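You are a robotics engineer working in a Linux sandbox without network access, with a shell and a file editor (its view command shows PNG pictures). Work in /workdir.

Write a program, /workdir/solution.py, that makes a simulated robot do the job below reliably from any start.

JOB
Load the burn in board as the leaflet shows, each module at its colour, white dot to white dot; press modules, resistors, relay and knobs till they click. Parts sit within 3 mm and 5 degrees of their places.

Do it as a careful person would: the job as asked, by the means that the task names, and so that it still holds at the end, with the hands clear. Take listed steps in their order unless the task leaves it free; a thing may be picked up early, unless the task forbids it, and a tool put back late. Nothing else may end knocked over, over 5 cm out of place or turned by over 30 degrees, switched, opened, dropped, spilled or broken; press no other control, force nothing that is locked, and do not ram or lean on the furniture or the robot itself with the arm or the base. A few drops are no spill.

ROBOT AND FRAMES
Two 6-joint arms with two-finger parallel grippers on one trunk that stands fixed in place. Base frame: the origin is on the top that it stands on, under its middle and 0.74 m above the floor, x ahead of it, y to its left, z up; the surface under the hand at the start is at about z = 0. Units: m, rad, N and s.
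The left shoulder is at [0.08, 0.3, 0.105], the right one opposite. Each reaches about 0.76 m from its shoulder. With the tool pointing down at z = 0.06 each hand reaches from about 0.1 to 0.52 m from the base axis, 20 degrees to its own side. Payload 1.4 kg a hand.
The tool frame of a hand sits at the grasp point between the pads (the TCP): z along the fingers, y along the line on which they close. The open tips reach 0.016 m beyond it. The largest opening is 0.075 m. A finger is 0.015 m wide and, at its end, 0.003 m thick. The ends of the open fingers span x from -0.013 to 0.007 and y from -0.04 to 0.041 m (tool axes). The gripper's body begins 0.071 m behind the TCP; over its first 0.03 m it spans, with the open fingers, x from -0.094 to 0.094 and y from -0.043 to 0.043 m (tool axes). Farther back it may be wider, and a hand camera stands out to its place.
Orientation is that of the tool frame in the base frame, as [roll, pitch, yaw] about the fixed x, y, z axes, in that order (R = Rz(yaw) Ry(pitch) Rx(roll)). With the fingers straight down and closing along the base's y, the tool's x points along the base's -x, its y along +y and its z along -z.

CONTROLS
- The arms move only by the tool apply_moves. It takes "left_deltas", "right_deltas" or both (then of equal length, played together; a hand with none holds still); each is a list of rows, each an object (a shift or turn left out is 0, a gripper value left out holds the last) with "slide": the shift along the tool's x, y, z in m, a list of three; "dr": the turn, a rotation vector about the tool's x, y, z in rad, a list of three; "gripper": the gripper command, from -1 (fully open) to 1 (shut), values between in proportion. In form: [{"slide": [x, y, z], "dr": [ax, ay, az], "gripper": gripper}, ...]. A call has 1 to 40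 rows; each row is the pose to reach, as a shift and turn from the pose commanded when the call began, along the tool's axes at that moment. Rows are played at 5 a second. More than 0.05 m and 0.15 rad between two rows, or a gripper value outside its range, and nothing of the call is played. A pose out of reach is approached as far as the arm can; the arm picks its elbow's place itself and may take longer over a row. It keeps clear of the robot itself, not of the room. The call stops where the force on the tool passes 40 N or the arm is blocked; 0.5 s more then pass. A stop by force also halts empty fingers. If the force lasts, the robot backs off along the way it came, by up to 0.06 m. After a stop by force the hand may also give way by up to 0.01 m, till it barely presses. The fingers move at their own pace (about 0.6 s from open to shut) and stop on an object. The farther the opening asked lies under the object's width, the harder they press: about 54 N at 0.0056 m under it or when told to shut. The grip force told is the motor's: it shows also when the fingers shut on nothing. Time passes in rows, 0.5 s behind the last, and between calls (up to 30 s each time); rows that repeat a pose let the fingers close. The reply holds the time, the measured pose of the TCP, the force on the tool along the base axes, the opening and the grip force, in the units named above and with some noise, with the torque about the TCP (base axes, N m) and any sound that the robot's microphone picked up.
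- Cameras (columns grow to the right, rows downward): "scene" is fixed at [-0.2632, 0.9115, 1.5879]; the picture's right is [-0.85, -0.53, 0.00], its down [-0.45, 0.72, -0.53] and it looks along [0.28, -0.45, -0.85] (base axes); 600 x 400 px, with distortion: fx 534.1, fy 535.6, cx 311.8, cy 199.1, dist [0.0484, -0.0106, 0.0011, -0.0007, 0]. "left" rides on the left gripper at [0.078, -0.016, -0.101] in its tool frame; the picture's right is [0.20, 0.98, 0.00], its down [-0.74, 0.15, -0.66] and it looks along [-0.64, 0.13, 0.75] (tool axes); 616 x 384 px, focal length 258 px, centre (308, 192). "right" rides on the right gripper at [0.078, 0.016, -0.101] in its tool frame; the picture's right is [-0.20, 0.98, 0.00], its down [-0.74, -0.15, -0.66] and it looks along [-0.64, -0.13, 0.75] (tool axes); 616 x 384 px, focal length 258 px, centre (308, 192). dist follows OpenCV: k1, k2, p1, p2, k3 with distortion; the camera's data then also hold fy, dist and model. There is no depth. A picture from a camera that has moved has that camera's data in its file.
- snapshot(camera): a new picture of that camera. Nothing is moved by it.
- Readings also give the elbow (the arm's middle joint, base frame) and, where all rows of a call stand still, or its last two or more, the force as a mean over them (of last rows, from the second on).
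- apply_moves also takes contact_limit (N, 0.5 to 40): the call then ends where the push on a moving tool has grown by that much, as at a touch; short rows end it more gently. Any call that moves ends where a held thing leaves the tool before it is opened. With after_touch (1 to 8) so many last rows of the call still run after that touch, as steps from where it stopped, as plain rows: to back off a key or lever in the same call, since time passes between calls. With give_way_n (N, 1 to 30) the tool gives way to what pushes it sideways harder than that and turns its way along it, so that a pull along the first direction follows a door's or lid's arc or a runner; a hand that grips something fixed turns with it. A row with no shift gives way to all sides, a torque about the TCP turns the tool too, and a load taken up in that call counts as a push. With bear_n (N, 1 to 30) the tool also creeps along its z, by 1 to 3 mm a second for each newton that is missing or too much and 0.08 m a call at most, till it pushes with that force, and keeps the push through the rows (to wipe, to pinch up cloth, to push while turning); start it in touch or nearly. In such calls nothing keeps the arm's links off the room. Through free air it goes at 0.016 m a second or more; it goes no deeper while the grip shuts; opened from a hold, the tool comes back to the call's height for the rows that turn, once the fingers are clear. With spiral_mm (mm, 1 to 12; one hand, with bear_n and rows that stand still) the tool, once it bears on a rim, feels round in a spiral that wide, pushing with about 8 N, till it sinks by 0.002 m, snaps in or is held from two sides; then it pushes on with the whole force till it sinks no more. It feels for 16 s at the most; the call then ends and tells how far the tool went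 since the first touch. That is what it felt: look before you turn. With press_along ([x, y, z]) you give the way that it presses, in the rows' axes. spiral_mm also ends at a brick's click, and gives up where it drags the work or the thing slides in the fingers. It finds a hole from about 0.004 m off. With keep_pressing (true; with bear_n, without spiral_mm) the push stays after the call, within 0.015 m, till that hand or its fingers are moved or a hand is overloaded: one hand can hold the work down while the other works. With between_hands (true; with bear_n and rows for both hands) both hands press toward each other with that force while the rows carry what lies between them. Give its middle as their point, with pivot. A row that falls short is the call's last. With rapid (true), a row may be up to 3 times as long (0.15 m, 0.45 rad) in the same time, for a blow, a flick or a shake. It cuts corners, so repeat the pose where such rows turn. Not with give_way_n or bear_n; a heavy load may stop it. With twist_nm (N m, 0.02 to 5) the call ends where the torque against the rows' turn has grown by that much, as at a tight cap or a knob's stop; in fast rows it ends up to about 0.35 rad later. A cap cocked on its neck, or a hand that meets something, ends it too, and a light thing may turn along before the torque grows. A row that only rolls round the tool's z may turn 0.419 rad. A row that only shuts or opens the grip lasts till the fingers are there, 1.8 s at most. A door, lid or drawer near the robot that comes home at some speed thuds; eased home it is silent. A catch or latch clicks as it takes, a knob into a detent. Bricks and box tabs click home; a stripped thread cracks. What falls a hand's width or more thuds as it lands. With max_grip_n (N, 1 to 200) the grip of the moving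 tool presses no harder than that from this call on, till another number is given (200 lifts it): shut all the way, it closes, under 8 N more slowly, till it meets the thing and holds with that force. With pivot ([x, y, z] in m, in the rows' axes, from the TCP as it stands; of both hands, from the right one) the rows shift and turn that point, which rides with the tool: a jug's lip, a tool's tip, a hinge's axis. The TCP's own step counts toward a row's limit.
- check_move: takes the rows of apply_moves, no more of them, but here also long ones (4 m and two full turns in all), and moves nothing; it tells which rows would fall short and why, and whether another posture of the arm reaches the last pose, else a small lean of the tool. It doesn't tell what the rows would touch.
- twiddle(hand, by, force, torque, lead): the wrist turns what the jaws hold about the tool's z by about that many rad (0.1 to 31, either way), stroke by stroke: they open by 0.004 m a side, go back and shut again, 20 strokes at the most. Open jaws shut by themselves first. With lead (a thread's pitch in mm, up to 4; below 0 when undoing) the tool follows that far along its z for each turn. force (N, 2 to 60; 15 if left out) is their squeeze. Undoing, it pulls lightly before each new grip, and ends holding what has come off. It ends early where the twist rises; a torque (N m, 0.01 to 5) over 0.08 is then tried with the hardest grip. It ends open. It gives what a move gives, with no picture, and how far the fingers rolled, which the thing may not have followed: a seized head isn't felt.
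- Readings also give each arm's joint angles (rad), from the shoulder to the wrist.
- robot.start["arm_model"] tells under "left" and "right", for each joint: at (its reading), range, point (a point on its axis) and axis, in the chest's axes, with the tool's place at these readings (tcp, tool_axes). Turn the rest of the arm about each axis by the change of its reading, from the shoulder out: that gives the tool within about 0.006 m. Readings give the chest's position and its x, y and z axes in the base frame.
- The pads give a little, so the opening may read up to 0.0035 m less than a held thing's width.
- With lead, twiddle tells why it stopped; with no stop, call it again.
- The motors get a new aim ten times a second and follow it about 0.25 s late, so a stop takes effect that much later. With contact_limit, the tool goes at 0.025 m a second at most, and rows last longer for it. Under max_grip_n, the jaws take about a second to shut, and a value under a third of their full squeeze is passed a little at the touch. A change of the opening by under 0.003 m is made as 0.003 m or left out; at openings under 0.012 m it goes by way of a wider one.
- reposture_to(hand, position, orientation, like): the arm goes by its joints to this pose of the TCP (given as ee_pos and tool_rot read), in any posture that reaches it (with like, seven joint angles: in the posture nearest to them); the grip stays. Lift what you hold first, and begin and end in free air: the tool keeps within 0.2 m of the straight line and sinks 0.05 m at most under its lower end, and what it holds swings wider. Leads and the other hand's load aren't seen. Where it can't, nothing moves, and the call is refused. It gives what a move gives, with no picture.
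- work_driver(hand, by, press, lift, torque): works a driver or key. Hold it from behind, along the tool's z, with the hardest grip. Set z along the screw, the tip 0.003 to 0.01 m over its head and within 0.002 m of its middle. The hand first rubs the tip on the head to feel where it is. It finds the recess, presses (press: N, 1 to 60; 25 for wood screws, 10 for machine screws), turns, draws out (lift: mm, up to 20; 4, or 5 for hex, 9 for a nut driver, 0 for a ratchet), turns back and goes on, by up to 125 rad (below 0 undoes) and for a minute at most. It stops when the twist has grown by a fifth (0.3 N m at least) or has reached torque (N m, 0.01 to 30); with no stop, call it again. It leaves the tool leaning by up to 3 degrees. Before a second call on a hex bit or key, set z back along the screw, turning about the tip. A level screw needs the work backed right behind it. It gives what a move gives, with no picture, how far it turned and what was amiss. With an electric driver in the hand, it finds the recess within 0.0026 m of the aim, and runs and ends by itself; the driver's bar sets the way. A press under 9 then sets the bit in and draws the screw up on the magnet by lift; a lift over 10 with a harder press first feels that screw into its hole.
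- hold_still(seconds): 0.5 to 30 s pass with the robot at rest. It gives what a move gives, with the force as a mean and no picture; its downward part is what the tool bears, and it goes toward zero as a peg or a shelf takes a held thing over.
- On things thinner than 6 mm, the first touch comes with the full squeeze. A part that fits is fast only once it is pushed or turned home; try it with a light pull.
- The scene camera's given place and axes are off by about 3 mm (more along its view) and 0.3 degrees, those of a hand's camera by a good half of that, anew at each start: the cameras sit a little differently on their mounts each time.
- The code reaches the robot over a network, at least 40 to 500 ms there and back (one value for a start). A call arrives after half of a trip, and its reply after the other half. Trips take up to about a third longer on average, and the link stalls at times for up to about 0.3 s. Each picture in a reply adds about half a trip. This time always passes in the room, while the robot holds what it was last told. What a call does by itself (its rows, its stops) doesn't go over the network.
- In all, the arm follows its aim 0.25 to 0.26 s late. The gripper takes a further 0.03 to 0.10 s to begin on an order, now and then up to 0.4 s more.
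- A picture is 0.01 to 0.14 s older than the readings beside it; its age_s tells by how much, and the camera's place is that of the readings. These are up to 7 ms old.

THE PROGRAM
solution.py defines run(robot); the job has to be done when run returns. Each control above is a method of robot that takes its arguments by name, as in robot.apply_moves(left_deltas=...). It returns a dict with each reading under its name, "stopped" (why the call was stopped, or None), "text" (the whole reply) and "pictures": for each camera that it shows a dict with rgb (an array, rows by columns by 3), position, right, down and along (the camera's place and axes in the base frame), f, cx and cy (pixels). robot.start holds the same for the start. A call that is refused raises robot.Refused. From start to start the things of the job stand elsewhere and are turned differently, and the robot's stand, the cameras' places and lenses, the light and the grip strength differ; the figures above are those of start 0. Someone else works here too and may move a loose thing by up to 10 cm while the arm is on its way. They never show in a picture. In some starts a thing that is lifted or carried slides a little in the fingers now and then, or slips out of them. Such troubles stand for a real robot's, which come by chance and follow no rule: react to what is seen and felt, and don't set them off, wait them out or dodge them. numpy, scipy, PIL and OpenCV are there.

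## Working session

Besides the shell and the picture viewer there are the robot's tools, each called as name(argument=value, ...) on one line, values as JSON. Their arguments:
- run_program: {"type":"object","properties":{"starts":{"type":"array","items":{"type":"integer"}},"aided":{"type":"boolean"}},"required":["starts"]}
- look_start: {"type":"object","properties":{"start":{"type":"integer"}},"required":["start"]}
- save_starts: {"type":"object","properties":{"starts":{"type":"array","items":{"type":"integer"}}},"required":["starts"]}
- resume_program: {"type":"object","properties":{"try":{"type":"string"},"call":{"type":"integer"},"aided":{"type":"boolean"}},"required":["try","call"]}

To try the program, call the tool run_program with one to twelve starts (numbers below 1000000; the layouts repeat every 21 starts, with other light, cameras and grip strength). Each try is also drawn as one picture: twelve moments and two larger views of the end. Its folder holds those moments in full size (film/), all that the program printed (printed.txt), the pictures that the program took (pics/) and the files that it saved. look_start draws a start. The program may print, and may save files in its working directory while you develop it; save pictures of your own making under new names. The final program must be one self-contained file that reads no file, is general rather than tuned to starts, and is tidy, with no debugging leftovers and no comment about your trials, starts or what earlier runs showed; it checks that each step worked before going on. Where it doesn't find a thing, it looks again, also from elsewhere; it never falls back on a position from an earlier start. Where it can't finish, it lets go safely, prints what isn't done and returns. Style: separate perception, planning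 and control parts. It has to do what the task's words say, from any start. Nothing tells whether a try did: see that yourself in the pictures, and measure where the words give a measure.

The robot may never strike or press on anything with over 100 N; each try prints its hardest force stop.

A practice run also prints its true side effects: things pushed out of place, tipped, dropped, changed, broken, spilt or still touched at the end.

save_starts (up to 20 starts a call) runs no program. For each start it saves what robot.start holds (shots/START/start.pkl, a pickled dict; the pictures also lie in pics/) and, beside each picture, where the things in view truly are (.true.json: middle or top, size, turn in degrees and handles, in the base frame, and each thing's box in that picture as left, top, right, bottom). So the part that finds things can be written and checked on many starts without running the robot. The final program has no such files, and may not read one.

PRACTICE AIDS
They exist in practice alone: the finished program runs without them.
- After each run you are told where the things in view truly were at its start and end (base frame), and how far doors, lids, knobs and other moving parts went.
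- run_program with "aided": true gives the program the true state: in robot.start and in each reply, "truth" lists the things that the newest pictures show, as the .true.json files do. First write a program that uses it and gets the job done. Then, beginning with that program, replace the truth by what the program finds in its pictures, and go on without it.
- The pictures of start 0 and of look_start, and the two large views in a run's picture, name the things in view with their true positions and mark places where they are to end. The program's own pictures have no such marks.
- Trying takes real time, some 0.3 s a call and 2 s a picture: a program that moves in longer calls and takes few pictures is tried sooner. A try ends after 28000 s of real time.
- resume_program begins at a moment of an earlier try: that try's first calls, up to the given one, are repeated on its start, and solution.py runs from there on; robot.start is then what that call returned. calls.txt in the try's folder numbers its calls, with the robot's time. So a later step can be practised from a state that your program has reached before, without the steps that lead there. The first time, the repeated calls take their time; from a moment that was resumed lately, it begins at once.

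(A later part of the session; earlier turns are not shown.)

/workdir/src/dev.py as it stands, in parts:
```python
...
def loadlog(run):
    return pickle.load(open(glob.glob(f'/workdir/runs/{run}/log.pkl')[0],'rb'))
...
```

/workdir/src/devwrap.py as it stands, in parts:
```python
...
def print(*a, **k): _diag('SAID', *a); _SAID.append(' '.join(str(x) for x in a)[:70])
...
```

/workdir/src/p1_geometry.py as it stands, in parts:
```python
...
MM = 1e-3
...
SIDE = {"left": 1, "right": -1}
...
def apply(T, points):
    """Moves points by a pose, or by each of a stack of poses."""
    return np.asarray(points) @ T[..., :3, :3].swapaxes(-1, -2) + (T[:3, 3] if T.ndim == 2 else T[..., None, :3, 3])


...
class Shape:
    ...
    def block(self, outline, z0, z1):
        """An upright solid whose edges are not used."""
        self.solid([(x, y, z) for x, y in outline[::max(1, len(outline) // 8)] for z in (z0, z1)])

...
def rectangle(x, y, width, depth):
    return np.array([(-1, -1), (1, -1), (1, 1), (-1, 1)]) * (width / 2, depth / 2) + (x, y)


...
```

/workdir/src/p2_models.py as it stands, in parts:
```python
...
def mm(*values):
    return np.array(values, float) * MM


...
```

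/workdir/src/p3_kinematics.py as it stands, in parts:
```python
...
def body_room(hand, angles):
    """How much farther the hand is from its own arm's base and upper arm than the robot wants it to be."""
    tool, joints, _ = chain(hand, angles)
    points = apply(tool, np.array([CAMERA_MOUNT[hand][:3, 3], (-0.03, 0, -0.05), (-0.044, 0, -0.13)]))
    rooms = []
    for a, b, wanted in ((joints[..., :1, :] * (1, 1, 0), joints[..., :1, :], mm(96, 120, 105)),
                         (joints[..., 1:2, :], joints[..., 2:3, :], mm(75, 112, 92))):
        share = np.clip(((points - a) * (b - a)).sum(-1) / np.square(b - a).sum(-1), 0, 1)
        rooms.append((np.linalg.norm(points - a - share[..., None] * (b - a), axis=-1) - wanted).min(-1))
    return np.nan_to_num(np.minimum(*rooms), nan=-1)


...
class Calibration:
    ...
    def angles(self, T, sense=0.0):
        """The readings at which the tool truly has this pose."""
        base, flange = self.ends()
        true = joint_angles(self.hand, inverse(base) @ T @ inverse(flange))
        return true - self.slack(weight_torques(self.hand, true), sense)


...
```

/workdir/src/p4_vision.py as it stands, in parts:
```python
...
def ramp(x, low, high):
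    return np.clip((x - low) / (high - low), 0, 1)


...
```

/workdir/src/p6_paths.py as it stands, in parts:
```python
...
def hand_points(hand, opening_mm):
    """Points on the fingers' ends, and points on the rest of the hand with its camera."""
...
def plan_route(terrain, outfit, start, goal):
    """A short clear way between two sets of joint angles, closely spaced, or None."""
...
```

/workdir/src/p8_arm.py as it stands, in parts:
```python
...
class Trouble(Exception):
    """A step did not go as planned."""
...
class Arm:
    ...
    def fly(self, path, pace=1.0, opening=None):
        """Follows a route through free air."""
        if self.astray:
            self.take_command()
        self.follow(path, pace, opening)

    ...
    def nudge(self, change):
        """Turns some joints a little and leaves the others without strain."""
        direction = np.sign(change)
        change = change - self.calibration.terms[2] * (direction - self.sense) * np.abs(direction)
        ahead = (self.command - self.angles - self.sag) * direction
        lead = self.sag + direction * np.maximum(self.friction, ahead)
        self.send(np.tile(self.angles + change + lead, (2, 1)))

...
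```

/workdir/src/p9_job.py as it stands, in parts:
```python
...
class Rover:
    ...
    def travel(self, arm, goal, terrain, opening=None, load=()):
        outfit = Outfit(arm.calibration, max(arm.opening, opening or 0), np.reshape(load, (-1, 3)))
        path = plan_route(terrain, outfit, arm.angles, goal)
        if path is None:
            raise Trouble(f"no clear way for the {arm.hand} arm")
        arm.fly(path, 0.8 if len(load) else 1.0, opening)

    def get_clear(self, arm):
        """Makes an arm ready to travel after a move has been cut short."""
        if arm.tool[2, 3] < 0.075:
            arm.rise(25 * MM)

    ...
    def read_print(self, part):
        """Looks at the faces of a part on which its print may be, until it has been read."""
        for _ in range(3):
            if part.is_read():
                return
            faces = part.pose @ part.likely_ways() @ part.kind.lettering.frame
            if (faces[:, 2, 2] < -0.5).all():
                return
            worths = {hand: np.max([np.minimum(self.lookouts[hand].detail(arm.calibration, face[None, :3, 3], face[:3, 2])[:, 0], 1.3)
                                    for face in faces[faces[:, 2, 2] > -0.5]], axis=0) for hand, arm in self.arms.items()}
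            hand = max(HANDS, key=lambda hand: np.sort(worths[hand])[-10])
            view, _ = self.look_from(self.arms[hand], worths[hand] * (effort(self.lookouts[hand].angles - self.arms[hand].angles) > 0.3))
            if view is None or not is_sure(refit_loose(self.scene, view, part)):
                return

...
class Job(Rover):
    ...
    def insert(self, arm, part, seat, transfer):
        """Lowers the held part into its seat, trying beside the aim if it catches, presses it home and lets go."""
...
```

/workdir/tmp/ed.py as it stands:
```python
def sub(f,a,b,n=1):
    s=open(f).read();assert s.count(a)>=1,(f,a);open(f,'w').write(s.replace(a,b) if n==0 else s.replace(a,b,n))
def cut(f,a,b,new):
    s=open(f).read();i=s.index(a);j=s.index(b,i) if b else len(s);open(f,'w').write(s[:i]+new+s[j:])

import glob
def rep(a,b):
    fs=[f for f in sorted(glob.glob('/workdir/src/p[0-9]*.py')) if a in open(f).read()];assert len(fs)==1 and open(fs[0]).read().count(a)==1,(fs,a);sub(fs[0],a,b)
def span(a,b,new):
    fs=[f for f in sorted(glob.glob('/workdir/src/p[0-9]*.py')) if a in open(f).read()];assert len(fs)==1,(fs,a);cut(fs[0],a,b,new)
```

View /workdir/runs/018_start49/film.png

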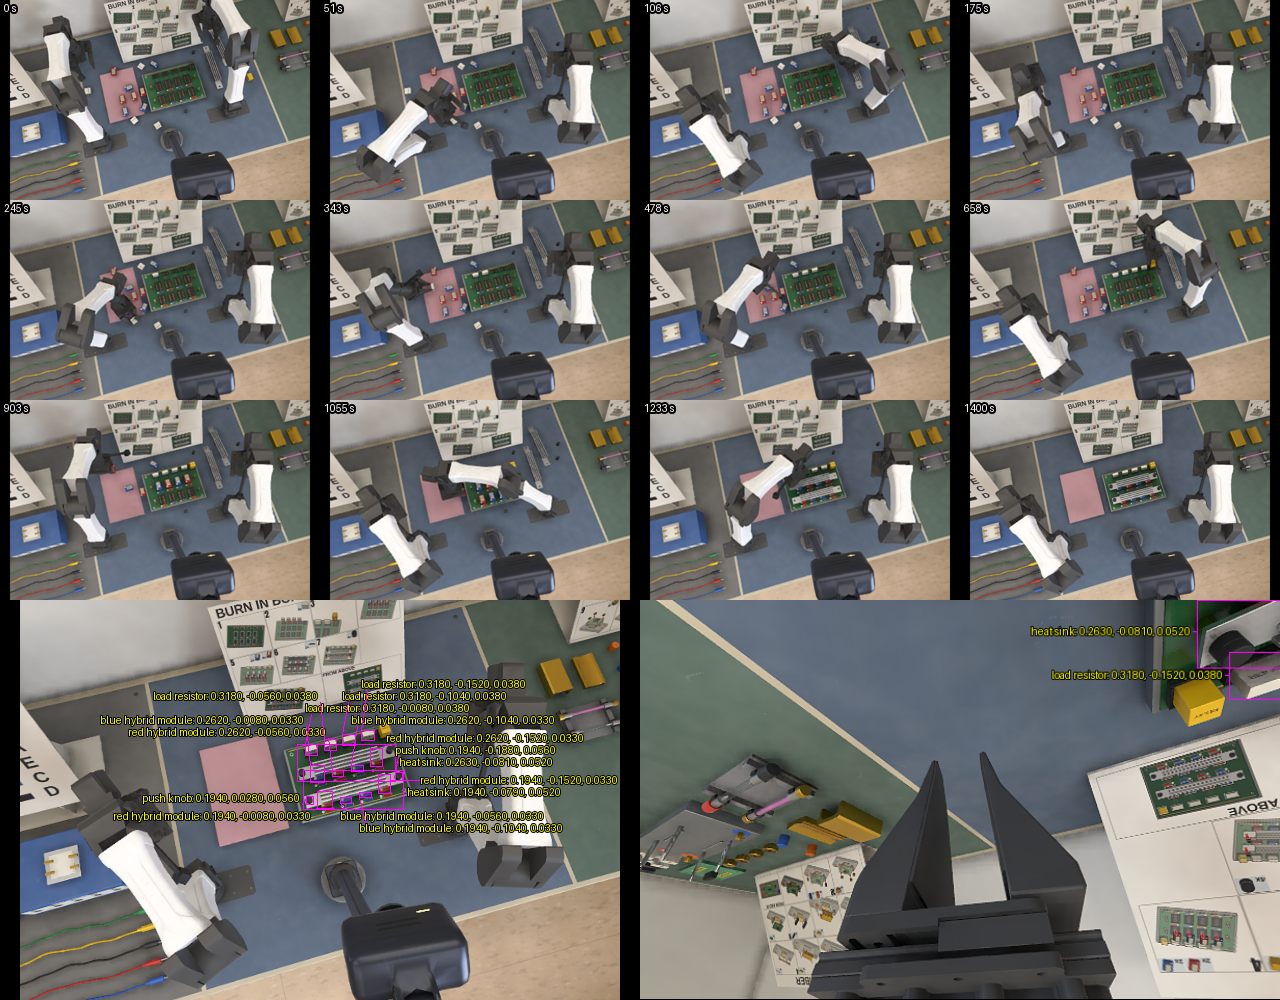

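View /workdir/tmp/a.png

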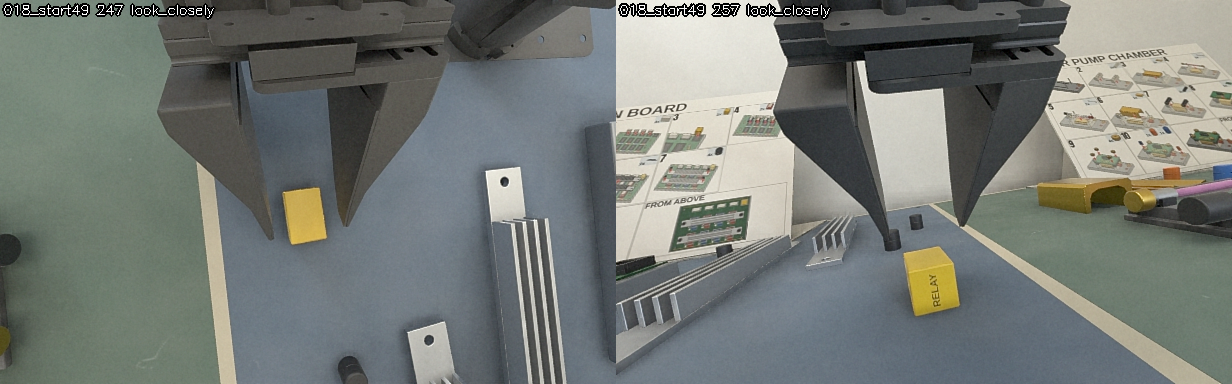

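```bash
cd /workdir && cat > tmp/q17.py <<'E'
import sys;sys.path.insert(0,'/workdir/src')
from dev import *
run,lo,hi=sys.argv[1].split(':');L=loadlog(run);C={e['n']:e for e in L['log'] if e['kind']=='call'}
for e in L['log']:
    if e['kind']=='send' and int(lo)<=e['n']<=int(hi):
        T=e['tool'];r=C[e['n']]['reply'];ends,rest=hand_points(e['hand'],round(e['opening']/MM));P=apply(T,rest);k=P[:,2].argmin()
        print(e['n'],e['by'],e['angles'].round(2),'lead',((e['commands'][-1]-e['angles'])*1e3).round(),'z',T[:3,2].round(2),'y',T[:3,1].round(2),'F',np.round(e['force']),'M',r[e['hand']+'_torque'],'low rest',(P[k]/MM).round())
    if e['kind']=='fit' and int(lo)<=e['n']<=int(hi): print(e['n'],(e['camera']@e['pose']).round(3)[:3].tolist())
E
python tmp/q17.py 018_start49:246:262; sed -n 1,135p src/p5b_parts.py
```

```text
246 follow [-1.69 -0.21  2.6   0.86  0.74 -1.38] lead [ -2.  -5.  11. -19.  19. -17.] z [ 0.64  0.02 -0.77] y [ 0.04 -1.    0.01] F [-0. -2.  0.] M [0.03, 0.05, 0.05] low rest [  70. -423.   37.]
247 [[-0.034, 0.0, -0.999, 0.189], [0.999, -0.001, -0.034, -0.459], [-0.001, -1.0, -0.0, 0.011]]
248 follow [-1.69 -0.16  2.64  0.78  0.74 -1.38] lead [ -1.   5.  15. -19.  18. -22.] z [ 0.64  0.03 -0.77] y [ 0.04 -1.   -0.01] F [ 1. -0.  2.] M [0.02, 0.03, 0.02] low rest [  74. -505.   22.]
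249 nudge [-1.69 -0.19  2.64  0.78  0.74 -1.41] lead [  0.  -8.  -4.   2.  -1. -17.] z [ 0.64  0.01 -0.77] y [ 0.02 -1.    0.  ] F [ 0. -1. -2.] M [-0.08, -0.01, 0.04] low rest [  71. -420.   25.]
250 follow [-1.69 -0.13  2.68  0.71  0.74 -1.39] lead [  7.  43.  20. -62.  17.  13.] z [ 0.64  0.04 -0.77] y [ 0.03 -1.   -0.02] F [-2.  5. 16.] M [-0.41, 1.88, -0.74] low rest [  74. -501.    8.]
251 nudge [-1.7  -0.1   2.67  0.72  0.75 -1.39] lead [   4.   50.    8. -116.   -7.    1.] z [ 0.65  0.05 -0.76] y [ 0.03 -1.   -0.04] F [-3. 11. 25.] M [-0.76, 2.98, -1.23] low rest [  74. -500.    6.]
252 nudge [-1.7  -0.09  2.66  0.73  0.76 -1.38] lead [   6.   60.    7. -173.  -12.   18.] z [ 0.66  0.06 -0.75] y [ 0.03 -1.   -0.05] F [-4. 13. 28.] M [-0.77, 3.27, -1.54] low rest [  74. -501.    6.]
253 nudge [-1.72 -0.08  2.65  0.76  0.77 -1.37] lead [  15.   88.   10. -253.  -15.   33.] z [ 0.67  0.06 -0.74] y [ 0.03 -1.   -0.06] F [-4.  2.  7.] M [-0.26, 0.95, -0.41] low rest [  74. -501.    7.]
254 follow [-1.71 -0.19  2.6   0.89  0.77 -1.37] lead [  0.  -3. -28.  28. -12.   3.] z [ 0.67  0.05 -0.74] y [ 0.03 -1.   -0.04] F [-1.  1. -2.] M [-0.03, -0.06, 0.01] low rest [  74. -502.   34.]
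256 follow [-1.37 -0.42  2.53  0.83  0.83  1.32] lead [10. -8.  8. -6. 16.  8.] z [ 0.71  0.02 -0.71] y [-0.03  1.   -0.01] F [-2. -3.  1.] M [0.05, 0.08, -0.05] low rest [  52. -467.   43.]
257 [[-0.05, 0.002, -0.999, 0.189], [0.999, -0.001, -0.05, -0.46], [-0.001, -1.0, -0.002, 0.011]]
258 follow [-1.37 -0.37  2.56  0.79  0.83  1.34] lead [ 10.   5.  13. -13.  17.   4.] z [ 0.7   0.04 -0.71] y [-0.05  1.    0.  ] F [-2. -1.  1.] M [0.07, 0.11, -0.03] low rest [  53. -468.   29.]
259 follow [-1.37 -0.33  2.62  0.7   0.83  1.33] lead [  4.  10.  15. -23.  15.  -5.] z [ 0.7   0.04 -0.71] y [-0.05  1.    0.02] F [-3.  1.  5.] M [-0.03, 0.08, -0.02] low rest [  53. -465.   11.]
260 nudge [-1.38 -0.33  2.62  0.69  0.84  1.36] lead [-5.  0. -3.  2. 19. 13.] z [ 0.71  0.04 -0.7 ] y [-0.06  1.   -0.01] F [ 1.  1. -1.] M [0.0, 0.04, -0.08] low rest [  53. -470.   10.]
261 nudge [-1.37 -0.34  2.62  0.69  0.84  1.36] lead [ 9. -1. -3. -0.  0.  1.] z [ 0.71  0.04 -0.7 ] y [-0.06  1.   -0.01] F [-0. -1. -0.] M [0.0, 0.0, 0.0] low rest [  53. -470.   10.]
262 set_fingers [-1.37 -0.33  2.62  0.7   0.84  1.37] lead [ 7. -3. -2. -2. -0. -4.] z [ 0.71  0.04 -0.7 ] y [-0.07  1.   -0.01] F [-1. -2.  0.] M [-0.02, -0.01, 0.0] low rest [  53. -470.   10.]


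@dataclass(eq=False)
class Part:
    """A part as it was last seen; votes tell which of the ways that look alike its print speaks for."""
    kind: Kind
    pose: np.ndarray
    merit: float
    votes: np.ndarray = 0.0
    seated: bool = False

    def likely_ways(self):
        votes = self.votes + np.zeros(len(self.kind.same_look))
        return self.kind.same_look[votes > votes.max() - 1]

    def is_read(self):
        """Whether it is known which way round it lies."""
        return len(self.likely_ways()) == len(self.kind.same_use)

    def goals(self, place):
        """The poses in which it would be rightly at a place, as far as its print has been read."""
        return place @ self.kind.same_use @ inverse(self.kind.same_look[np.argmax(self.votes)])


@dataclass(eq=False)
class Seat:
    """Where a part belongs, in the board's frame."""
    name: str
    kind: Kind
    pose: np.ndarray
    part: Part = None


def board_seats(views):
    """The seats in the leaflet's order; the modules' colours are read from the patches before their sockets."""
    sockets = list(itertools.product(ROWS, COLUMNS))
    redness = np.zeros(len(sockets))
    for view, fit in views:
        for k, (y, x) in enumerate(sockets):
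            points = np.c_[rectangle(x + PATCH_OFFSET, y + MARK_OFFSET, 9 * MM, 3 * MM), np.zeros(4)]
            local = apply(fit.pose, points)
            shown = view.open_to(local) & ~hidden(points, inverse(fit.pose)[:3, 3], BOARD.planes)
            redness[k] += shown @ sample(view.evidence("red") - view.evidence("blue"), view.pixels(local))
    kinds = [RED_MODULE if value > np.median(redness) else BLUE_MODULE for value in redness]
    places = [(RESISTOR, x, RESISTOR_ROW, SOCKET_FLOOR) for x in COLUMNS]
    places += [(RELAY, RELAY_COLUMN, RESISTOR_ROW, SOCKET_FLOOR)]
    places += [(kind, x, y, SOCKET_FLOOR) for kind, (y, x) in zip(kinds, sockets)]
    places += [(SINK, 0, y, POST_SHOULDER) for y in ROWS]
    places += [(KNOB, x, y, POST_SHOULDER + 5 * MM) for y in ROWS for x in (-POST_COLUMN, POST_COLUMN)]
    return [Seat(f"{kind.name} {1 + [other[0] for other in places[:k]].count(kind)}", kind, shift(x, y, z + kind.half[2]))
            for k, (kind, x, y, z) in enumerate(places)]


class Scene:
    """What is known of the bench and the things on it."""

    def __init__(self, arms):
        self.arms = arms
        self.bench, self.slack = shift(0.34), 0.1
        self.board = self.leaflet = self.mat = None
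        self.parts, self.board_views, self.phantoms = [], [], []
        self.surveyed = False

    def loaded_board(self):
        """The board's shape with the parts that sit on it; the heat sinks have play, so their edges don't count."""
        shape = copy.deepcopy(BOARD)
        for part in self.parts:
            if part.seated:
                shape.include(part.kind.shape, inverse(self.board) @ part.pose, part.kind is not SINK)
        return shape

    def fixtures(self):
        things = [(STAND, np.eye(4)), (surroundings_shape(self.slack), self.bench)]
        things += [(BOARD, self.board), (LEAFLET, self.leaflet), (MAT, self.mat)]
        return [(shape, T) for shape, T in things if T is not None]

    def things(self, *without):
        return self.fixtures() + [(part.kind.shape, part.pose) for part in self.parts if part not in without]

    def blockers(self, view, T, radius, things):
        """The solids, in the camera's frame, that may hide a thing of this radius at T."""
        eye, back = view.camera[:3, 3], inverse(view.camera)
        ray = eye + np.linspace(0, 1, 40)[:, None] * (T[:3, 3] - eye)
        planes = np.concatenate([moved_planes(shape.planes, at) for shape, at in things])
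        outside = (planes[..., :3] @ ray.T + planes[..., 3:]).max(1).min(1)
        return moved_planes(planes[outside < radius], back)

    def support(self, point):
        """The height of what a loose part would lie on here."""
        for shape, T in ((BOARD, self.board), (MAT, self.mat)):
            if T is not None and (np.abs(apply(inverse(T), point)[:2]) < np.abs(np.vstack(shape.hulls)).max(0)[:2]).all():
                return BOARD_TOP + 5 * MM if shape is BOARD else MAT_TOP
        return 0.0

    def is_uneven(self, points):
        """Whether a part that spans these points may lie aslant."""
        supports = [self.support(point) for point in points]
        return np.ptp(supports) > 0 or max(supports) > MAT_TOP


class TopView:
    """Several pictures laid together on the bench, each counting where it shows the most detail."""

    CELL = 3 * MM

    def __init__(self, scene, views, near=None):
        self.views, self.grid = views, bench_grid(self.CELL)
        if near is not None:
            self.grid = self.grid[np.abs(self.grid[:, 0, 0] - near[0]) < 0.2][:, np.abs(self.grid[0, :, 1] - near[1]) < 0.2]
        self.solids = {view: solids_round(scene, view) for view in views}
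        coarse = self.grid[1::3, 1::3] + 0.01 * UP
        self.details = [cv2.resize(self.detail(view, coarse.reshape(-1, 3)).reshape(coarse.shape[:2]),
                                   self.grid.shape[1::-1]) for view in views]

    def detail(self, view, points):
        """Pixels per mm with which a view shows level faces at these points; 0 where it does not."""
        sight = view.camera[:3, 3] - points
        distance = np.linalg.norm(sight, axis=1)
        shown = view.sees(points)
        shown[shown] = ~hidden(points[shown], view.camera[:3, 3], self.solids[view], -6 * MM)
        return (shown * view.focal[0] * MM / distance * np.sqrt(np.maximum(sight[:, 2] / distance, 0))).astype(np.float32)

    def evidence(self, colour, height, unseen=0.0):
        """A colour's evidence at this height; unseen stands where no picture shows anything."""
        total, weight = unseen * 0.2 ** 4, 0.2 ** 4
        for view, detail in zip(self.views, self.details):
            maps = view.evidence(colour), cv2.GaussianBlur(np.float32(view.free), (0, 0), 1.0)
            seen, free = from_above(view, maps, self.grid, height) * detail ** 4
            total, weight = total + seen, weight + free
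        return (total / weight).astype(np.float32)

    def matches(self, shape, yaws, height=0.0):
        """For each cell, the best agreement of a level shape that stands there, from -1 to 1, and its yaw."""
        patches = {colour: rows[rows[:, 5] > 0.5] for colour, rows in shape.patches.items()}
        size = int(max(np.linalg.norm(rows[:, :2], axis=1).max() for rows in patches.values()) / self.CELL) + 2
```

```bash
cd /workdir && cat > tmp/q18.py <<'E'
import sys;sys.path.insert(0,'/workdir/src')
from dev import *
rows=[]
for run in sorted(os.listdir('runs')):
    if run<'015' or not os.path.exists(f'runs/{run}/log.pkl'): continue
    L=loadlog(run);C={e['n']:e for e in L['log'] if e['kind']=='call'}
    for e in L['log']:
        if e['kind']=='send' and e['by']=='follow' and e['n'] in C:
            T=e['tool'];r=C[e['n']]['reply'];ends,rest=hand_points(e['hand'],round(e['opening']/MM));rest=rest[rest[:,2]<-.05];P=apply(T,rest);k=P[:,2].argmin()
            if P[k,2]<.014: rows.append((P[k,2]/MM,run,e['n'],e['hand'],(rest[k]/MM).round(),np.round(e['force']),round(np.linalg.norm(r[e['hand']+'_torque']),2),e['angles'][0].round(1)))
print(len(rows))
for r in sorted(rows,key=lambda r:r[0]): print('%.1f'%r[0],*r[1:])
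E
python tmp/q18.py | head -70; grep -n "def hand_shape" -A26 src/p2_models.py
```

```text
103
0.6 016_start14 61 left [ 113.   -2. -105.] [-2.  0.  3.] 0.12 -0.2
1.2 016_start7 99 left [ 113.   -2. -105.] [-1. -2.  2.] 0.09 0.2
1.8 018_start43 76 right [ 112.    2. -106.] [ 0. -1.  4.] 0.15 1.6
1.9 018_start42 307 right [ 112.    2. -106.] [-1. -0.  3.] 0.12 1.0
1.9 016_start7 59 left [ 113.   -2. -105.] [ 0. -1.  3.] 0.09 0.2
2.1 018_start49 60 left [ 96.   2. -86.] [ 0. -1.  1.] 0.07 0.2
3.3 016_start9 73 left [ 113.   -2. -105.] [-1. -1.  4.] 0.09 0.1
3.7 018_start48 177 right [ 112.    2. -106.] [0. 1. 4.] 0.08 -0.2
5.1 016_start8 269 left [ 113.   -2. -105.] [-1.  1.  5.] 0.11 -1.1
5.3 018_start50 233 left [ 113.   -2. -105.] [0. 2. 5.] 0.12 -1.3
5.3 018_start42 152 left [ 96.   2. -86.] [ 0. -0.  2.] 0.07 -1.2
5.3 015_start4 61 left [ 113.   -2. -105.] [-0.  1.  5.] 0.12 -1.1
5.5 016_start13 191 left [ 113.   -2. -105.] [0. 1. 4.] 0.1 -1.2
5.7 016_start10 232 left [ 113.   -2. -105.] [1. 2. 6.] 0.07 -1.4
5.7 018_start49 98 left [ 96.   2. -86.] [-0. -1.  2.] 0.07 0.2
5.9 016_start9 253 right [ 112.    2. -106.] [-1.  1.  4.] 0.07 0.0
5.9 016_start14 151 left [-94.  43. -60.] [-1.  1.  5.] 0.3 -1.9
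6.4 017_start45 339 left [-94.  43. -60.] [-2.  4. 15.] 1.83 -2.0
6.6 015_start6 667 right [-94.  43. -60.] [1. 0. 2.] 0.11 -0.5
6.9 016_start14 306 right [-94.  43. -60.] [1. 1. 5.] 0.44 -1.1
6.9 015_start4 181 left [ 113.   -2. -105.] [-1.  3.  6.] 0.09 -1.1
7.0 016_start11 337 right [ 112.    2. -106.] [-0.  1.  2.] 0.11 -0.1
7.0 017_start46 167 left [ 96.   2. -86.] [-1.  1.  4.] 0.09 -0.9
7.4 018_start50 196 right [-94.  43. -60.] [-0.  1.  2.] 0.11 0.2
7.5 017_start19 315 right [-94. -43. -60.] [ 0. -0.  3.] 0.08 1.5
7.6 018_start49 250 right [-94.  43. -60.] [-2.  5. 16.] 2.06 -1.7
7.8 016_start12 428 right [-94.  43. -60.] [-0.  0.  3.] 0.06 -0.9
8.0 016_start10 138 left [-94.  43. -60.] [1. 0. 3.] 0.14 -1.9
8.1 018_start15 296 right [ 96.  -2. -87.] [-1. -0.  2.] 0.09 -0.4
8.2 016_start7 254 right [-94.  43. -60.] [-2.  4. 14.] 1.75 -1.7
8.2 017_start18 342 left [ 96.   2. -86.] [1. 0. 2.] 0.11 -0.0
8.2 016_start9 176 right [-94.  43. -60.] [ 0. -1.  4.] 0.07 0.2
8.4 015_start4 279 right [-94.  43. -60.] [ 1. -1.  3.] 0.04 -1.1
8.5 017_start18 279 right [-94.  43. -60.] [-2. -2.  8.] 0.98 0.2
8.5 017_start45 63 left [ 113.   -2. -105.] [-1.  0.  2.] 0.08 0.1
8.6 016_start7 140 left [-94. -43. -60.] [-1. -0.  1.] 0.06 0.2
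9.0 018_start42 144 left [ 96.   2. -86.] [-0. -0.  2.] 0.1 0.3
9.1 018_start15 221 right [-94.  43. -60.] [1. 1. 3.] 0.09 -0.7
9.2 016_start8 134 left [ 96.   2. -86.] [0. 0. 2.] 0.09 0.3
9.4 016_start14 239 left [ 96.   2. -86.] [-1.  1.  4.] 0.12 -1.2
9.5 017_start17 118 right [ 96.  -2. -87.] [-0.  0.  1.] 0.09 1.6
9.6 017_start46 264 right [-94.  43. -60.] [0. 0. 4.] 0.05 -1.1
9.7 016_start11 207 right [ 112.    2. -106.] [-1. -2.  4.] 0.11 0.9
9.8 016_start10 311 right [ 96.  -2. -87.] [ 1. -1.  1.] 0.08 -0.1
9.8 017_start42 975 left [-94.  43. -60.] [ 0. -2.  4.] 0.71 -1.3
10.0 016_start12 76 left [ 96.   2. -86.] [-1. -1.  4.] 0.11 -0.4
10.1 016_start12 301 right [-94.  43. -60.] [0. 1. 3.] 0.04 -0.9
10.1 017_start42 266 left [ 113.   -2. -105.] [-2.  0.  4.] 0.07 -0.1
10.1 s42 266 left [ 113.   -2. -105.] [-2.  0.  4.] 0.07 -0.1
10.2 016_start8 314 right [ 96.  -2. -87.] [ 0. -0.  2.] 0.12 0.2
10.3 018_start50 282 right [ 96.  -2. -87.] [ 0. -0.  3.] 0.1 -0.2
10.5 015_start6 112 left [-94.  43. -60.] [ 0. -1.  6.] 0.78 -0.1
10.5 018_start49 259 right [ 96.  -2. -87.] [-3.  1.  5.] 0.09 -1.4
10.5 017_start16 126 right [ 96.  -2. -87.] [-1. -0.  1.] 0.07 1.6
10.6 017_start17 332 left [ 96.   2. -86.] [-0. -0.  2.] 0.12 -0.9
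10.7 018_start42 230 left [ 96.   2. -86.] [1. 0. 2.] 0.08 -1.1
10.8 018_start48 59 left [-94.  43. -60.] [1. 2. 6.] 0.59 -0.1
11.0 018_start43 329 right [-94.  43. -60.] [-1.  0.  2.] 0.04 -1.0
11.0 017_start47 164 right [ 96.  -2. -87.] [ 0. -2.  4.] 0.15 1.2
11.2 018_start43 380 right [-94.  43. -60.] [-1. -1.  3.] 0.07 -0.9
11.4 017_start44 66 left [-94.  43. -60.] [1. 0. 4.] 0.05 -0.1
11.4 015_start6 389 left [ 96.   2. -86.] [-2.  2.  8.] 0.12 -1.2
11.4 017_start42 4582 left [-94. -43. -60.] [-1.  2.  3.] 0.09 0.5
11.6 016_start14 232 left [-94. -43. -60.] [-1. -0.  3.] 0.12 -0.7
11.6 017_start44 290 right [ 96.  -2. -87.] [-0.  1.  2.] 0.1 -0.3
11.8 017_start17 398 left [ 96.   2. -86.] [-2.  5.  7.] 0.19 -1.0
11.8 017_start19 148 left [-94.  43. -60.] [-0. -1.  3.] 0.06 -0.1
11.9 017_start47 221 left [-94.  43. -60.] [-1.  0.  4.] 0.09 -1.5
11.9 015_start4 219 left [-94.  43. -60.] [-0.  1.  4.] 0.1 -1.3
63:def hand_shape(opening_mm):
64-    """The gripper in its tool frame; its edges are the outline of the fingers as its camera sees them."""
65-    hand = Shape(2.5 * MM)
66-    sections = [(14.4, -6, 2.6), (-13, -29, 7.4), (-52, -68, 23.7), (-72, -94, 28)]
67-    for side in (-1, 1):
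68-        def point(x, out, z):
69-            return mm(x, side * (opening_mm / 2 + out), z)
70-
71-        for pair in zip(sections, sections[1:]):
72-            hand.solid([point(x, out, z) for z, back, thick in pair for x in (6.6, back) for out in (0, thick)])
73-        outer = [point(6.43, 2.57, 13.66), point(6.43, 7.37, -12.99), point(6.43, 23.66, -52)]
74-        inner = [point(6.43, 0, 14.31), point(-5.17, 0, 14.31), point(-20.23, 0.11, -3), point(-44.87, 1.9, -30)]
75-        for corners, outward in ((outer, side), (inner, -side)):
76-            for a, b in zip(corners, corners[1:]):
77-                hand.line(a, b, (1, 0, 0), out=(0, outward, 0), step=1)
78-    hand.block(rectangle(*mm(-42.5, 0, 103, 86)), -0.12, -0.06)
79-    return hand
80-
81-
82-@dataclass
83-class Lettering:
84-    """A line of print on a part: its frame, with z out of the face, and its half length and height."""
85-    text: str
86-    frame: np.ndarray
87-    half: np.ndarray
88-
89-
```

```bash
cd /workdir && PYTHONPATH=tmp python - <<'E'
from ed import *
rep("hand.block(rectangle(*mm(-42.5, 0, 103, 86)), -0.12, -0.06)","hand.block(rectangle(*mm(-46, 0, 110, 86)), -0.12, -0.06)")
rep("np.maximum(self.friction, ahead)","np.clip(ahead, self.friction, 3 * self.friction)")
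rep('''    rooms = []
    for a, b, wanted in ((joints[..., :1, :] * (1, 1, 0), joints[..., :1, :], mm(96, 120, 105)),''','''    inward, rooms = ramp(-SIDE[hand] * angles[..., :1], 0.6, 1.0), []
    for a, b, wanted in ((joints[..., :1, :] * (1, 1, 0), joints[..., :1, :], mm(96, 120, 105) + 20 * MM * inward),''')
E
grep -n "def ramp" -A4 src/p1_geometry.py; grep -n "hand_shape" src/p*.py; sed -n 1,62p src/p2_models.py
```

```text
src/p2_models.py:63:def hand_shape(opening_mm):
src/p5_perceive.py:14:        super().__init__(self.picture, self.arm.gain, hand_shape(round(self.opening / MM)), inverse(self.mount))
src/p5_perceive.py:34:    fingers.edges = hand_shape(WIDEST / MM).edges
src/p6_paths.py:10:    tip_a, root_a, base_a, tip_b, root_b, base_b, body = hand_shape(opening_mm).hulls


# ======================================================================================
# Models of the things, in millimetres where they are given as plain numbers
# ======================================================================================

BOARD_TOP = 20 * MM
COLUMNS = np.array([-72, -24, 24, 72]) * MM
ROWS = np.array([16, -52]) * MM
RESISTOR_ROW, RELAY_COLUMN, POST_COLUMN = 72 * MM, 114 * MM, 108 * MM
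SOCKET_FLOOR, SOCKET_RIM, SOCKET_WALL = 4 * MM, 9 * MM, 3.4 * MM
POST_SHOULDER, PIN_TOP = 21 * MM, 37 * MM
MARK_OFFSET, DOT_OFFSET, PATCH_OFFSET = -28.4 * MM, -10.5 * MM, 6 * MM
FINGER_TIP = 15 * MM
WIDEST = 75 * MM
BENCH_BACK, BENCH_SIDE, MAT_TOP = 0.37, 0.51, 6 * MM
BENCH_COLOUR = np.array([80, 90, 102])


def mm(*values):
    return np.array(values, float) * MM


def board_shape():
    """The empty board: x runs along its rows, y from its front to its back, z is 0 on the green top."""
    board = Shape(6 * MM)
    sockets = [(x, y, *mm(26, 40), 9 * MM, 9, -0.2 * MM) for y in ROWS for x in COLUMNS]
    sockets += [(x, RESISTOR_ROW, *mm(28, 12), 10 * MM, 2, -0.9 * MM) for x in COLUMNS]
    sockets += [(RELAY_COLUMN, RESISTOR_ROW, *mm(22, 22), 7 * MM, 5, 0.4 * MM)]
    x, y = np.mgrid[-129:130:6, -87:92:6].reshape(2, -1) * MM
    face = np.c_[x, y, 0 * x] + np.random.default_rng(0).uniform(-2, 2, (len(x), 3)) * mm(1, 1, 0)
    black, marked = np.zeros(len(face), bool), np.zeros(len(face), bool)
    for x, y, width, depth, contact_x, contacts, contact_y in sockets:
        outer = np.array([width, depth]) + 2 * SOCKET_WALL
        board.prism(rectangle(x, y, *outer), 0, SOCKET_RIM, solid=False)
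        for side in (-1, 1):
            board.block(rectangle(x + side * (outer[0] - 3 * MM) / 2, y, 3 * MM, outer[1]), 0, SOCKET_RIM)
            board.block(rectangle(x, y + side * (outer[1] - 3 * MM) / 2, outer[0], 3 * MM), 0, SOCKET_RIM)
            for step in (np.arange(contacts) - (contacts - 1) / 2) * 4.2 * MM:
                board.mark(rectangle(x + side * contact_x, y + contact_y + step, *mm(4.35, 1.82)), SOCKET_FLOOR, -1)
        black |= (np.abs(face[:, :2] - (x, y)) < outer / 2).all(1)
    for x, y in itertools.product(COLUMNS, ROWS):
        board.mark(circle(x + DOT_OFFSET, y + MARK_OFFSET, 3.73 * MM, 12), 0, -1)
        board.mark(rectangle(x + PATCH_OFFSET, y + MARK_OFFSET, *mm(21.2, 10.6)), 0, -1)
        marked |= (np.abs(face[:, :2] - (x + MM, y + MARK_OFFSET)) < mm(15.5, 5)).all(1)
    for x, y in mm((-120, 80), (120, -80), (-120, -80)):
        board.mark(circle(x, y, 4.6 * MM, 12), 0, -1)
    for y in mm(90, -86.15):
        board.mark(rectangle(0, y, *mm(252, 2.3)), 0, -1)
    board.prism(rectangle(*mm(0, 1.85, 263.9, 183.8)), -MM, 0, foot=False)
    board.prism(rectangle(*mm(0, 1, 274.9, 188.9)), -BOARD_TOP, -2.9 * MM, foot=False)
    board.spacing = 1.5 * MM
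    for x, y in itertools.product((-POST_COLUMN, POST_COLUMN), ROWS):
        board.prism(circle(x, y, 2.95 * MM, 16), *mm(26, 35.5), top=False, foot=False, smooth=True, solid=False)
        board.block(circle(x, y, 5.3 * MM, 8), 0, POST_SHOULDER)
        board.block(circle(x, y, 2.9 * MM, 8), POST_SHOULDER, PIN_TOP - 0.3 * MM)
    board.paint("green", face[~black & ~marked], UP, 36 * MM ** 2)
    board.paint("socket", face[black] + 5 * MM * UP, UP, 36 * MM ** 2)
    return board


@lru_cache(maxsize=None)
```

```bash
cd /workdir && cat tmp/rp.py; awk '$1>=50 && $1<=75' runs/018_start43/diag.txt | cut -c1-200; python tmp/q17.py 018_start42:566:582 | cut -c1-170
```

```text
"re-plan from a logged plan entry: rp.py RUN n"
import sys;sys.path.insert(0,'/workdir/src');sys.path.insert(0,'/workdir/tmp')
from dev import *
def job_at(L,P):
    arms={h:types.SimpleNamespace(hand=h,calibration=Calibration(h),angles=P['angles'][h],opening=WIDEST) for h in HANDS}
    for h in HANDS: arms[h].calibration.terms=P['terms'][h];arms[h].calibration.shunned=list(P['shunned'][h])
    sc=Scene(arms);sc.board,sc.leaflet,sc.mat,sc.bench=P['board'],P['leaflet'],P['mat'],P['bench'];sc.slack=0;sc.surveyed=True
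    sc.parts=[Part(KN[k],T,m,v,s) for (k,T,m,s),v in zip(P['parts'],P['allvotes'])]
    j=Job.__new__(Job);j.arms=arms;j.scene=sc
    return j
def plans(run):
    f=f'/workdir/tmp/plans_{run}.pkl'
    if not os.path.exists(f): pickle.dump([e for e in loadlog(run)['log'] if e['kind']=='plan'],open(f,'wb'))
    return pickle.load(open(f,'rb'))
def show(j,part):
    t=j.terrains()[None];im=np.clip(t.heights/0.05,0,1)**.6*255;im=cv2.cvtColor(im.astype(np.uint8),cv2.COLOR_GRAY2BGR)
    c=((part.pose[:2,3]-t.CORNER)/MM).astype(int);cv2.circle(im,(int(c[1]),int(c[0])),25,(0,0,255),1)
    for h in HANDS: c=((ARM_BASE[h][:2]-t.CORNER)/MM).astype(int);cv2.circle(im,(int(c[1]),int(c[0])),5,(0,255,0),-1)
    cv2.imwrite('/workdir/tmp/a.png',cv2.resize(im[::-1,::-1],None,fx=.7,fy=.7,interpolation=cv2.INTER_AREA))
if __name__=='__main__':
    P=[e for e in plans(sys.argv[1]) if e['n']>=int(sys.argv[2])][0];j=job_at(None,P);part=j.scene.parts[P['part']]
    seat=P['seat'] and Seat(P['seat'],part.kind,P['seatpose']);t0=time.time();t=j.plan(part,seat,part.pose[:3,3])
    print(P['n'],part.kind.name,part.pose.round(3),t and (t.hand,t.cost),time.time()-t0);show(j,part)
57  pick resistor left at 0.500 0.362 0.005 tilt 15>15 w28 cost 5.4 final 0 l0.85+0.9
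62   down at 0.155 -0.090 h0.93+0.2
62 SAID resistor 1: no clear way for the left arm
73  pick resistor right at 0.154 -0.089 0.006 tilt 30>50 w28 cost 3.8 final 0 l0.97+1.0
566 follow [-0.09  0.39  1.66  1.01 -0.25 -1.39] lead [ -9.  19.  16. -20.  10.   7.] z [-0.   -0.26 -0.97] y [ 1.   -0.01 -0.  ] F [0. 1. 2.] M [0.0, 0.03, 0.04] low res
567 nudge [-0.09  0.4   1.66  1.   -0.26 -1.4 ] lead [ -4.  18.  -3. -17.  -8.  -7.] z [-0.01 -0.27 -0.96] y [ 1.   -0.02 -0.  ] F [-2.  0. -0.] M [0.05, 0.04, 0.01] low 
568 nudge [-0.09  0.4   1.66  1.   -0.25 -1.38] lead [ 0.  0. -4.  1. 13.  8.] z [-0.   -0.26 -0.97] y [ 1. -0. -0.] F [-0.  1.  0.] M [-0.02, -0.01, -0.07] low rest [ 44
569 follow [-0.09  0.41  1.71  0.92 -0.25 -1.4 ] lead [ -6.  21.  17. -19. -12. -11.] z [-0.   -0.26 -0.97] y [ 1.   -0.01  0.  ] F [-0.  0.  2.] M [0.0, 0.07, 0.01] low 
570 nudge [-0.09  0.42  1.71  0.92 -0.26 -1.41] lead [ -2.  21.  -5.   2. -13.  -8.] z [-0.01 -0.26 -0.96] y [ 1.   -0.03 -0.  ] F [-2.  0.  1.] M [0.01, -0.04, 0.03] low
571 nudge [-0.09  0.42  1.71  0.92 -0.26 -1.42] lead [ -0.  -3.   1.  -4.   0. -10.] z [-0.01 -0.26 -0.96] y [ 1.   -0.03  0.  ] F [ 1. -0.  1.] M [0.0, 0.03, 0.04] low r
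572 nudge [-0.08  0.42  1.71  0.92 -0.25 -1.4 ] lead [-3. -2. -3.  0. 18. 15.] z [-0.01 -0.26 -0.97] y [ 1.   -0.02 -0.  ] F [ 0. -1.  0.] M [-0.02, 0.0, -0.01] low rest 
573 set_fingers [-0.09  0.42  1.71  0.92 -0.25 -1.39] lead [-1. -1. -5.  2. 16. 12.] z [-0.01 -0.26 -0.97] y [ 1.   -0.01 -0.  ] F [-2.  1.  0.] M [-0.08, -0.05, -0.03] l
574 follow [-0.09  0.4   1.64  1.04 -0.25 -1.4 ] lead [ -3. -28. -33.  14.  -4.  -3.] z [-0.03 -0.26 -0.97] y [ 1.   -0.01 -0.03] F [-1.  1. -4.] M [0.0, -0.03, -0.01] lo
575 follow [-0.08  0.39  1.57  1.14 -0.25 -1.4 ] lead [  4. -31. -22.   6.   1.  -1.] z [-0.05 -0.26 -0.97] y [ 1.   -0.01 -0.05] F [-0. -1. -4.] M [0.01, -0.04, -0.02] l
576 follow [-0.09  0.38  1.5   1.23 -0.25 -1.4 ] lead [ -5. -22. -36.  16.  -1.  -2.] z [-0.06 -0.25 -0.96] y [ 1.   -0.01 -0.06] F [-0.  0. -4.] M [0.01, -0.05, -0.01] l
577 follow [ 0.13  0.72  1.12  1.27 -0.25 -1.61] lead [  7.  26. -42.  -0.   0.  -9.] z [-0.   -0.26 -0.97] y [ 1. -0. -0.] F [-6. -1. -4.] M [0.0, 0.0, -0.02] low rest [
578 [[0.003, -1.0, 0.001, 0.503], [1.0, 0.003, 0.004, -0.263], [-0.004, 0.001, 1.0, 0.042]]
579 follow [ 0.13  0.74  1.2   1.17 -0.24 -1.61] lead [  7.  12.  17. -18.  14.   1.] z [-0.01 -0.26 -0.97] y [ 1.   -0.   -0.01] F [-0.  0. -0.] M [-0.02, 0.02, 0.0] low
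580 set_fingers [ 0.13  0.74  1.2   1.17 -0.24 -1.61] lead [  8.  12.  18. -19.  10.   0.] z [-0.01 -0.25 -0.97] y [ 1.   -0.   -0.01] F [1. 0. 1.] M [-0.07, 0.03, -0.01]
581 follow [ 0.13  0.74  1.08  1.3  -0.24 -1.61] lead [ -4. -24.  -7.   4.  -4.   7.] z [-0.01 -0.25 -0.97] y [ 1.    0.   -0.01] F [ 1.  1. -1.] M [0.03, 0.0, -0.03] low
582 follow [ 0.24  0.77  1.01  1.37 -0.33 -1.73] lead [  0.  20. -15.   5. -12.  -4.] z [ 0.   -0.34 -0.94] y [ 1. -0.  0.] F [-6. -2. -2.] M [0.05, -0.01, 0.01] low rest
```

```bash
cd /workdir && PYTHONPATH=tmp python - <<'E'
from ed import *
rep('''        path = plan_route(terrain, outfit, arm.angles, goal)
        if path is None:
            raise Trouble(f"no clear way for the {arm.hand} arm")
        arm.fly(path, 0.8 if len(load) else 1.0, opening)
''','''        for _ in range(3):
            path = plan_route(terrain, outfit, arm.angles, goal)
            if path is not None:
                return arm.fly(path, 0.8 if len(load) else 1.0, opening)
            self.get_clear(arm)
        raise Trouble(f"no clear way for the {arm.hand} arm")
''')
E
grep -h "slipped\|slid too" runs/01[3-8]*/diag.txt | sed 's/^[0-9]* SAID //; s/ [0-9]*: the/:/; s/ from.*//' | sort | uniq -c; ls runs | grep -c '^01[3-8]'; sed -n 89,254p src/p2_models.py
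```

```text
     13 blue module: blue module has slid too far in the fingers
      2 blue module: part has slipped
      1 knob: part has slipped
      2 red module: part has slipped
      5 red module: red module has slid too far in the fingers
      2 relay: part has slipped
      6 resistor: part has slipped
      9 resistor: resistor has slid too far in the fingers
35

@dataclass(eq=False)
class Kind:
    """A kind of part. Its frame lies at its middle, with the axes of the board once it is in place.

    same_use holds the turns after which it still fits its seat, same_look those that only its print
    tells apart, lies the ways it can lie on the bench; entry is how far it goes into its seat.
    """
    name: str
    colour: str
    half: np.ndarray
    shape: Shape
    count: int
    same_use: np.ndarray
    same_look: np.ndarray
    lies: np.ndarray
    entry: float
    lettering: Lettering = None


FACES_UP = np.array([np.eye(4), turn(0, -np.pi / 2), turn(1, np.pi / 2), turn(0, np.pi / 2), turn(1, -np.pi / 2), turn(0, np.pi)]).round()


def box_turns(half):
    """The turns that map a box with these half sizes onto itself, the identity first."""
    turns = pose(Rotation.create_group("O").as_matrix().round(), np.zeros(3))
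    turns = turns[np.argsort(-np.trace(turns, axis1=1, axis2=2), kind="stable")]
    return turns[np.abs(np.abs(turns[:, :3, :3]) @ half - half).max(1) < 0.5 * MM]


def module_shape(colour):
    shape = Shape(2.5 * MM)
    body, lid, dot = rectangle(*mm(0, 0, 26, 40)), rectangle(*mm(0, 3.58, 16.5, 27.6)), mm(-8.08, -15.43)
    shape.block(body, *mm(-8.5, 3.5))
    shape.prism(body, *mm(-7.4, 3.4), solid=False)
    shape.block(lid, *mm(3.5, 8.3))
    shape.mark(lid, 8.05 * MM, -1)
    shape.mark(circle(*dot, 3.57 * MM, 12), 4.25 * MM, -1)

    def covered(points):
        under_lid = (np.abs(points[:, :2] - mm(0, 3.6)) < mm(9.5, 15)).all(1)
        return (points[:, 2] > 3.4 * MM) & (under_lid | (np.linalg.norm(points[:, :2] - dot, axis=1) < 4 * MM))

    shape.paint_box(colour, mm(-13, -20, -8.5), mm(13, 20, 3.5), spare=covered)
    shape.paint_box("pale", mm(-8.3, -10.2, 3.5), mm(8.3, 17.4, 8.3), "+Z")
    shape.paint("white", np.c_[circle(*dot, 2 * MM, 4), [4.25 * MM] * 4], UP, 20 * MM ** 2)
    return shape


def plain_shape(colour, half):
    shape = Shape(2.5 * MM)
    shape.prism(rectangle(0, 0, *2 * half[:2]), -half[2], half[2])
    shape.paint_box(colour, -half, half)
    return shape


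def knob_shape(radius=8 * MM, half=9 * MM):
    shape = Shape(2 * MM)
    shape.block(circle(0, 0, radius, 8), -half, half)
    shape.prism(circle(0, 0, radius - 0.1 * MM, 40), 0.6 * MM - half, half - 0.6 * MM, smooth=True, solid=False)
    ring = np.c_[circle(0, 0, 1, 16), np.zeros(16)]
    for z in np.linspace(-0.8, 0.8, 5) * half:
        shape.paint("black", ring * radius + z * UP, ring, radius * half * np.pi / 20)
    for side, share in itertools.product((-1, 1), (0.5, 0.87)):
        shape.paint("black", ring * radius * share + side * half * UP, side * UP, np.pi * radius ** 2 / 32)
    return shape


def sink_shape():
    shape = Shape(4 * MM)
    plate, top, fin, end, hole = mm(-5.7, 10.5, 79.7, 118, 3.56)
    shape.block(rectangle(0, 0, 2 * end, 30 * MM), -top, plate)
    for y in mm(-13.6, -4.53, 4.53, 13.6):
        shape.block(rectangle(0, y, 2 * fin, 2.82 * MM), plate, top)
        shape.mark(rectangle(0, y, 2 * fin, 2.82 * MM), top, -1)
        shape.paint_box("white", (-fin, y - 1.4 * MM, plate), (fin, y + 1.4 * MM, top), "+Z", 6 * MM)
    for side in (-1, 1):
        shape.mark(circle(side * POST_COLUMN, 0, hole, 16), plate, 1)
        shape.line((side * end, -15 * MM, plate), (side * end, 15 * MM, plate), UP, out=(side, 0, 0), step=-1, count=12)
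        for y in mm(-15, 15):
            shape.line((side * fin, y, plate), (side * end, y, plate), UP, out=(0, np.sign(y), 0), step=-1)
        low, high = sorted([side * (fin + 4 * MM), side * end])
        shape.paint_box("white", (low, -15 * MM, -top), (high, 15 * MM, plate), "+Z", 4 * MM,
                        spare=lambda points: np.hypot(np.abs(points[:, 0]) - POST_COLUMN, points[:, 1]) < hole + MM)
    return shape


def part_kinds():
    single, both_ways, round_about = (turn(2, np.arange(n) * 2 * np.pi / n).round(12) for n in (1, 2, 24))
    resistor, relay, module, knob, sink = mm((14, 6, 14), (11, 11, 16), (13, 20, 8.5), (8, 8, 9), (118, 15, 10.5))
    depth, two_ways = SOCKET_RIM - SOCKET_FLOOR, FACES_UP[:2]
    return (Kind("resistor", "white", resistor, plain_shape("white", resistor), 4, both_ways, box_turns(resistor), two_ways,
                 depth, Lettering("5W 47R", shift(*mm(0, -6, 4.2)) @ turn(0, np.pi / 2), mm(10.5, 2))),
            Kind("relay", "yellow", relay, plain_shape("yellow", relay), 1, single, box_turns(relay), two_ways,
                 depth, Lettering("RELAY", shift(z=16 * MM), mm(8, 1.85))),
            Kind("red module", "red", module, module_shape("red"), 4, single, single, FACES_UP, depth),
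            Kind("blue module", "blue", module, module_shape("blue"), 4, single, single, FACES_UP, depth),
            Kind("heat sink", "white", sink, sink_shape(), 2, both_ways, both_ways, single, PIN_TOP - POST_SHOULDER),
            Kind("knob", "black", knob, knob_shape(), 4, round_about, round_about, two_ways, 11 * MM))


@lru_cache(maxsize=None)
def part_points(kind):
    return np.vstack([surface_points(corners, 6 * MM) for corners in kind.shape.hulls])


def stand_shape():
    """The robot's own mast and bases."""
    shape = Shape()
    shape.block(circle(0.015, 0, 0.055, 8), 0, 0.09)
    shape.block(circle(0.01, 0, 0.035, 8), 0, 0.6)
    for side in (-1, 1):
        shape.block(circle(0.06, 0.3 * side, 0.045, 8), 0, 0.15)
        shape.block(rectangle(0.06, 0.3 * side, 0.08, 0.205), 0, 0.004)
    return shape


@lru_cache(maxsize=None)
def surroundings_shape(slack=0.0):
    """The wall and the neighbours' gear, from the middle of the bench; slack is how well that is known."""
    shape = Shape()
    shape.block(rectangle(BENCH_BACK + 0.2 - slack, 0, 0.4, 2), 0, 1.0)
    for side in (-1, 1):
        shape.block(rectangle(0, (BENCH_SIDE + 0.25 - slack) * side, 1.2, 0.5), 0, 0.085)
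        shape.block(rectangle(0.3 - slack, (BENCH_SIDE + 0.26 - slack) * side, 0.5, 0.5), 0, 0.4)
    return shape


def unseen_shape(slack=0.0):
    """Where parts and the leaflet may stand as long as they have not been found."""
    shape = Shape()
    shape.block(rectangle(0, 0, 1.2, 1.6), 0, 0.06)
    shape.solid([(x - slack, y, z) for y in (-0.32 - slack, 0.32 + slack)
                 for x, z in ((0.16, 0), (0.25, 0.32), (0.5, 0.32), (0.5, 0))])
    return shape


def leaflet_shape():
    """The leaflet on its stand; x runs back from the middle of its lower edge."""
    shape = Shape()
    shape.solid([(x, y, z) for y in mm(-210, 210) for x, z in mm((0, 0), (0, 5), (149, 263), (165, 263), (165, 0))])
    lean, y = np.array([0.5, 0, 0.866]), np.arange(-205, 206, 10)
    sheet = [(up, across, 1) for up in (4, 12) for across in y]
    sheet += [(up, side * across, sign) for up in (4, 12, 25) for side in (-1, 1)
              for across, sign in ((198, 4), (206, 4), (216, -4), (226, -4))]
    for up, across, weight in sheet:
        shape.paint("white", [mm(0, across, 5) + lean * up * MM], UP, weight)
    for x in (-6, -14):
        shape.paint("white", np.c_[x + 0 * y, y, 0 * y] * MM, UP, -1)
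    return shape


def mat_shape():
    shape = Shape()
    shape.block(rectangle(*mm(0, 0, 252, 172)), 0, MAT_TOP)
    x, y = np.mgrid[-140:141:10, -100:101:10].reshape(2, -1)
    inside = (np.abs(x) < 125) & (np.abs(y) < 85)
    for part, weight in ((inside, 1), (~inside, -1)):
        shape.paint("pink", np.c_[x * MM, y * MM, MAT_TOP + 0 * x][part], UP, weight)
    return shape


BOARD, LEAFLET, MAT, STAND = board_shape(), leaflet_shape(), mat_shape(), stand_shape()
RESISTOR, RELAY, RED_MODULE, BLUE_MODULE, SINK, KNOB = part_kinds()
MODULES = (RED_MODULE, BLUE_MODULE)
KINDS = (SINK, *MODULES, RELAY, RESISTOR, KNOB)
```

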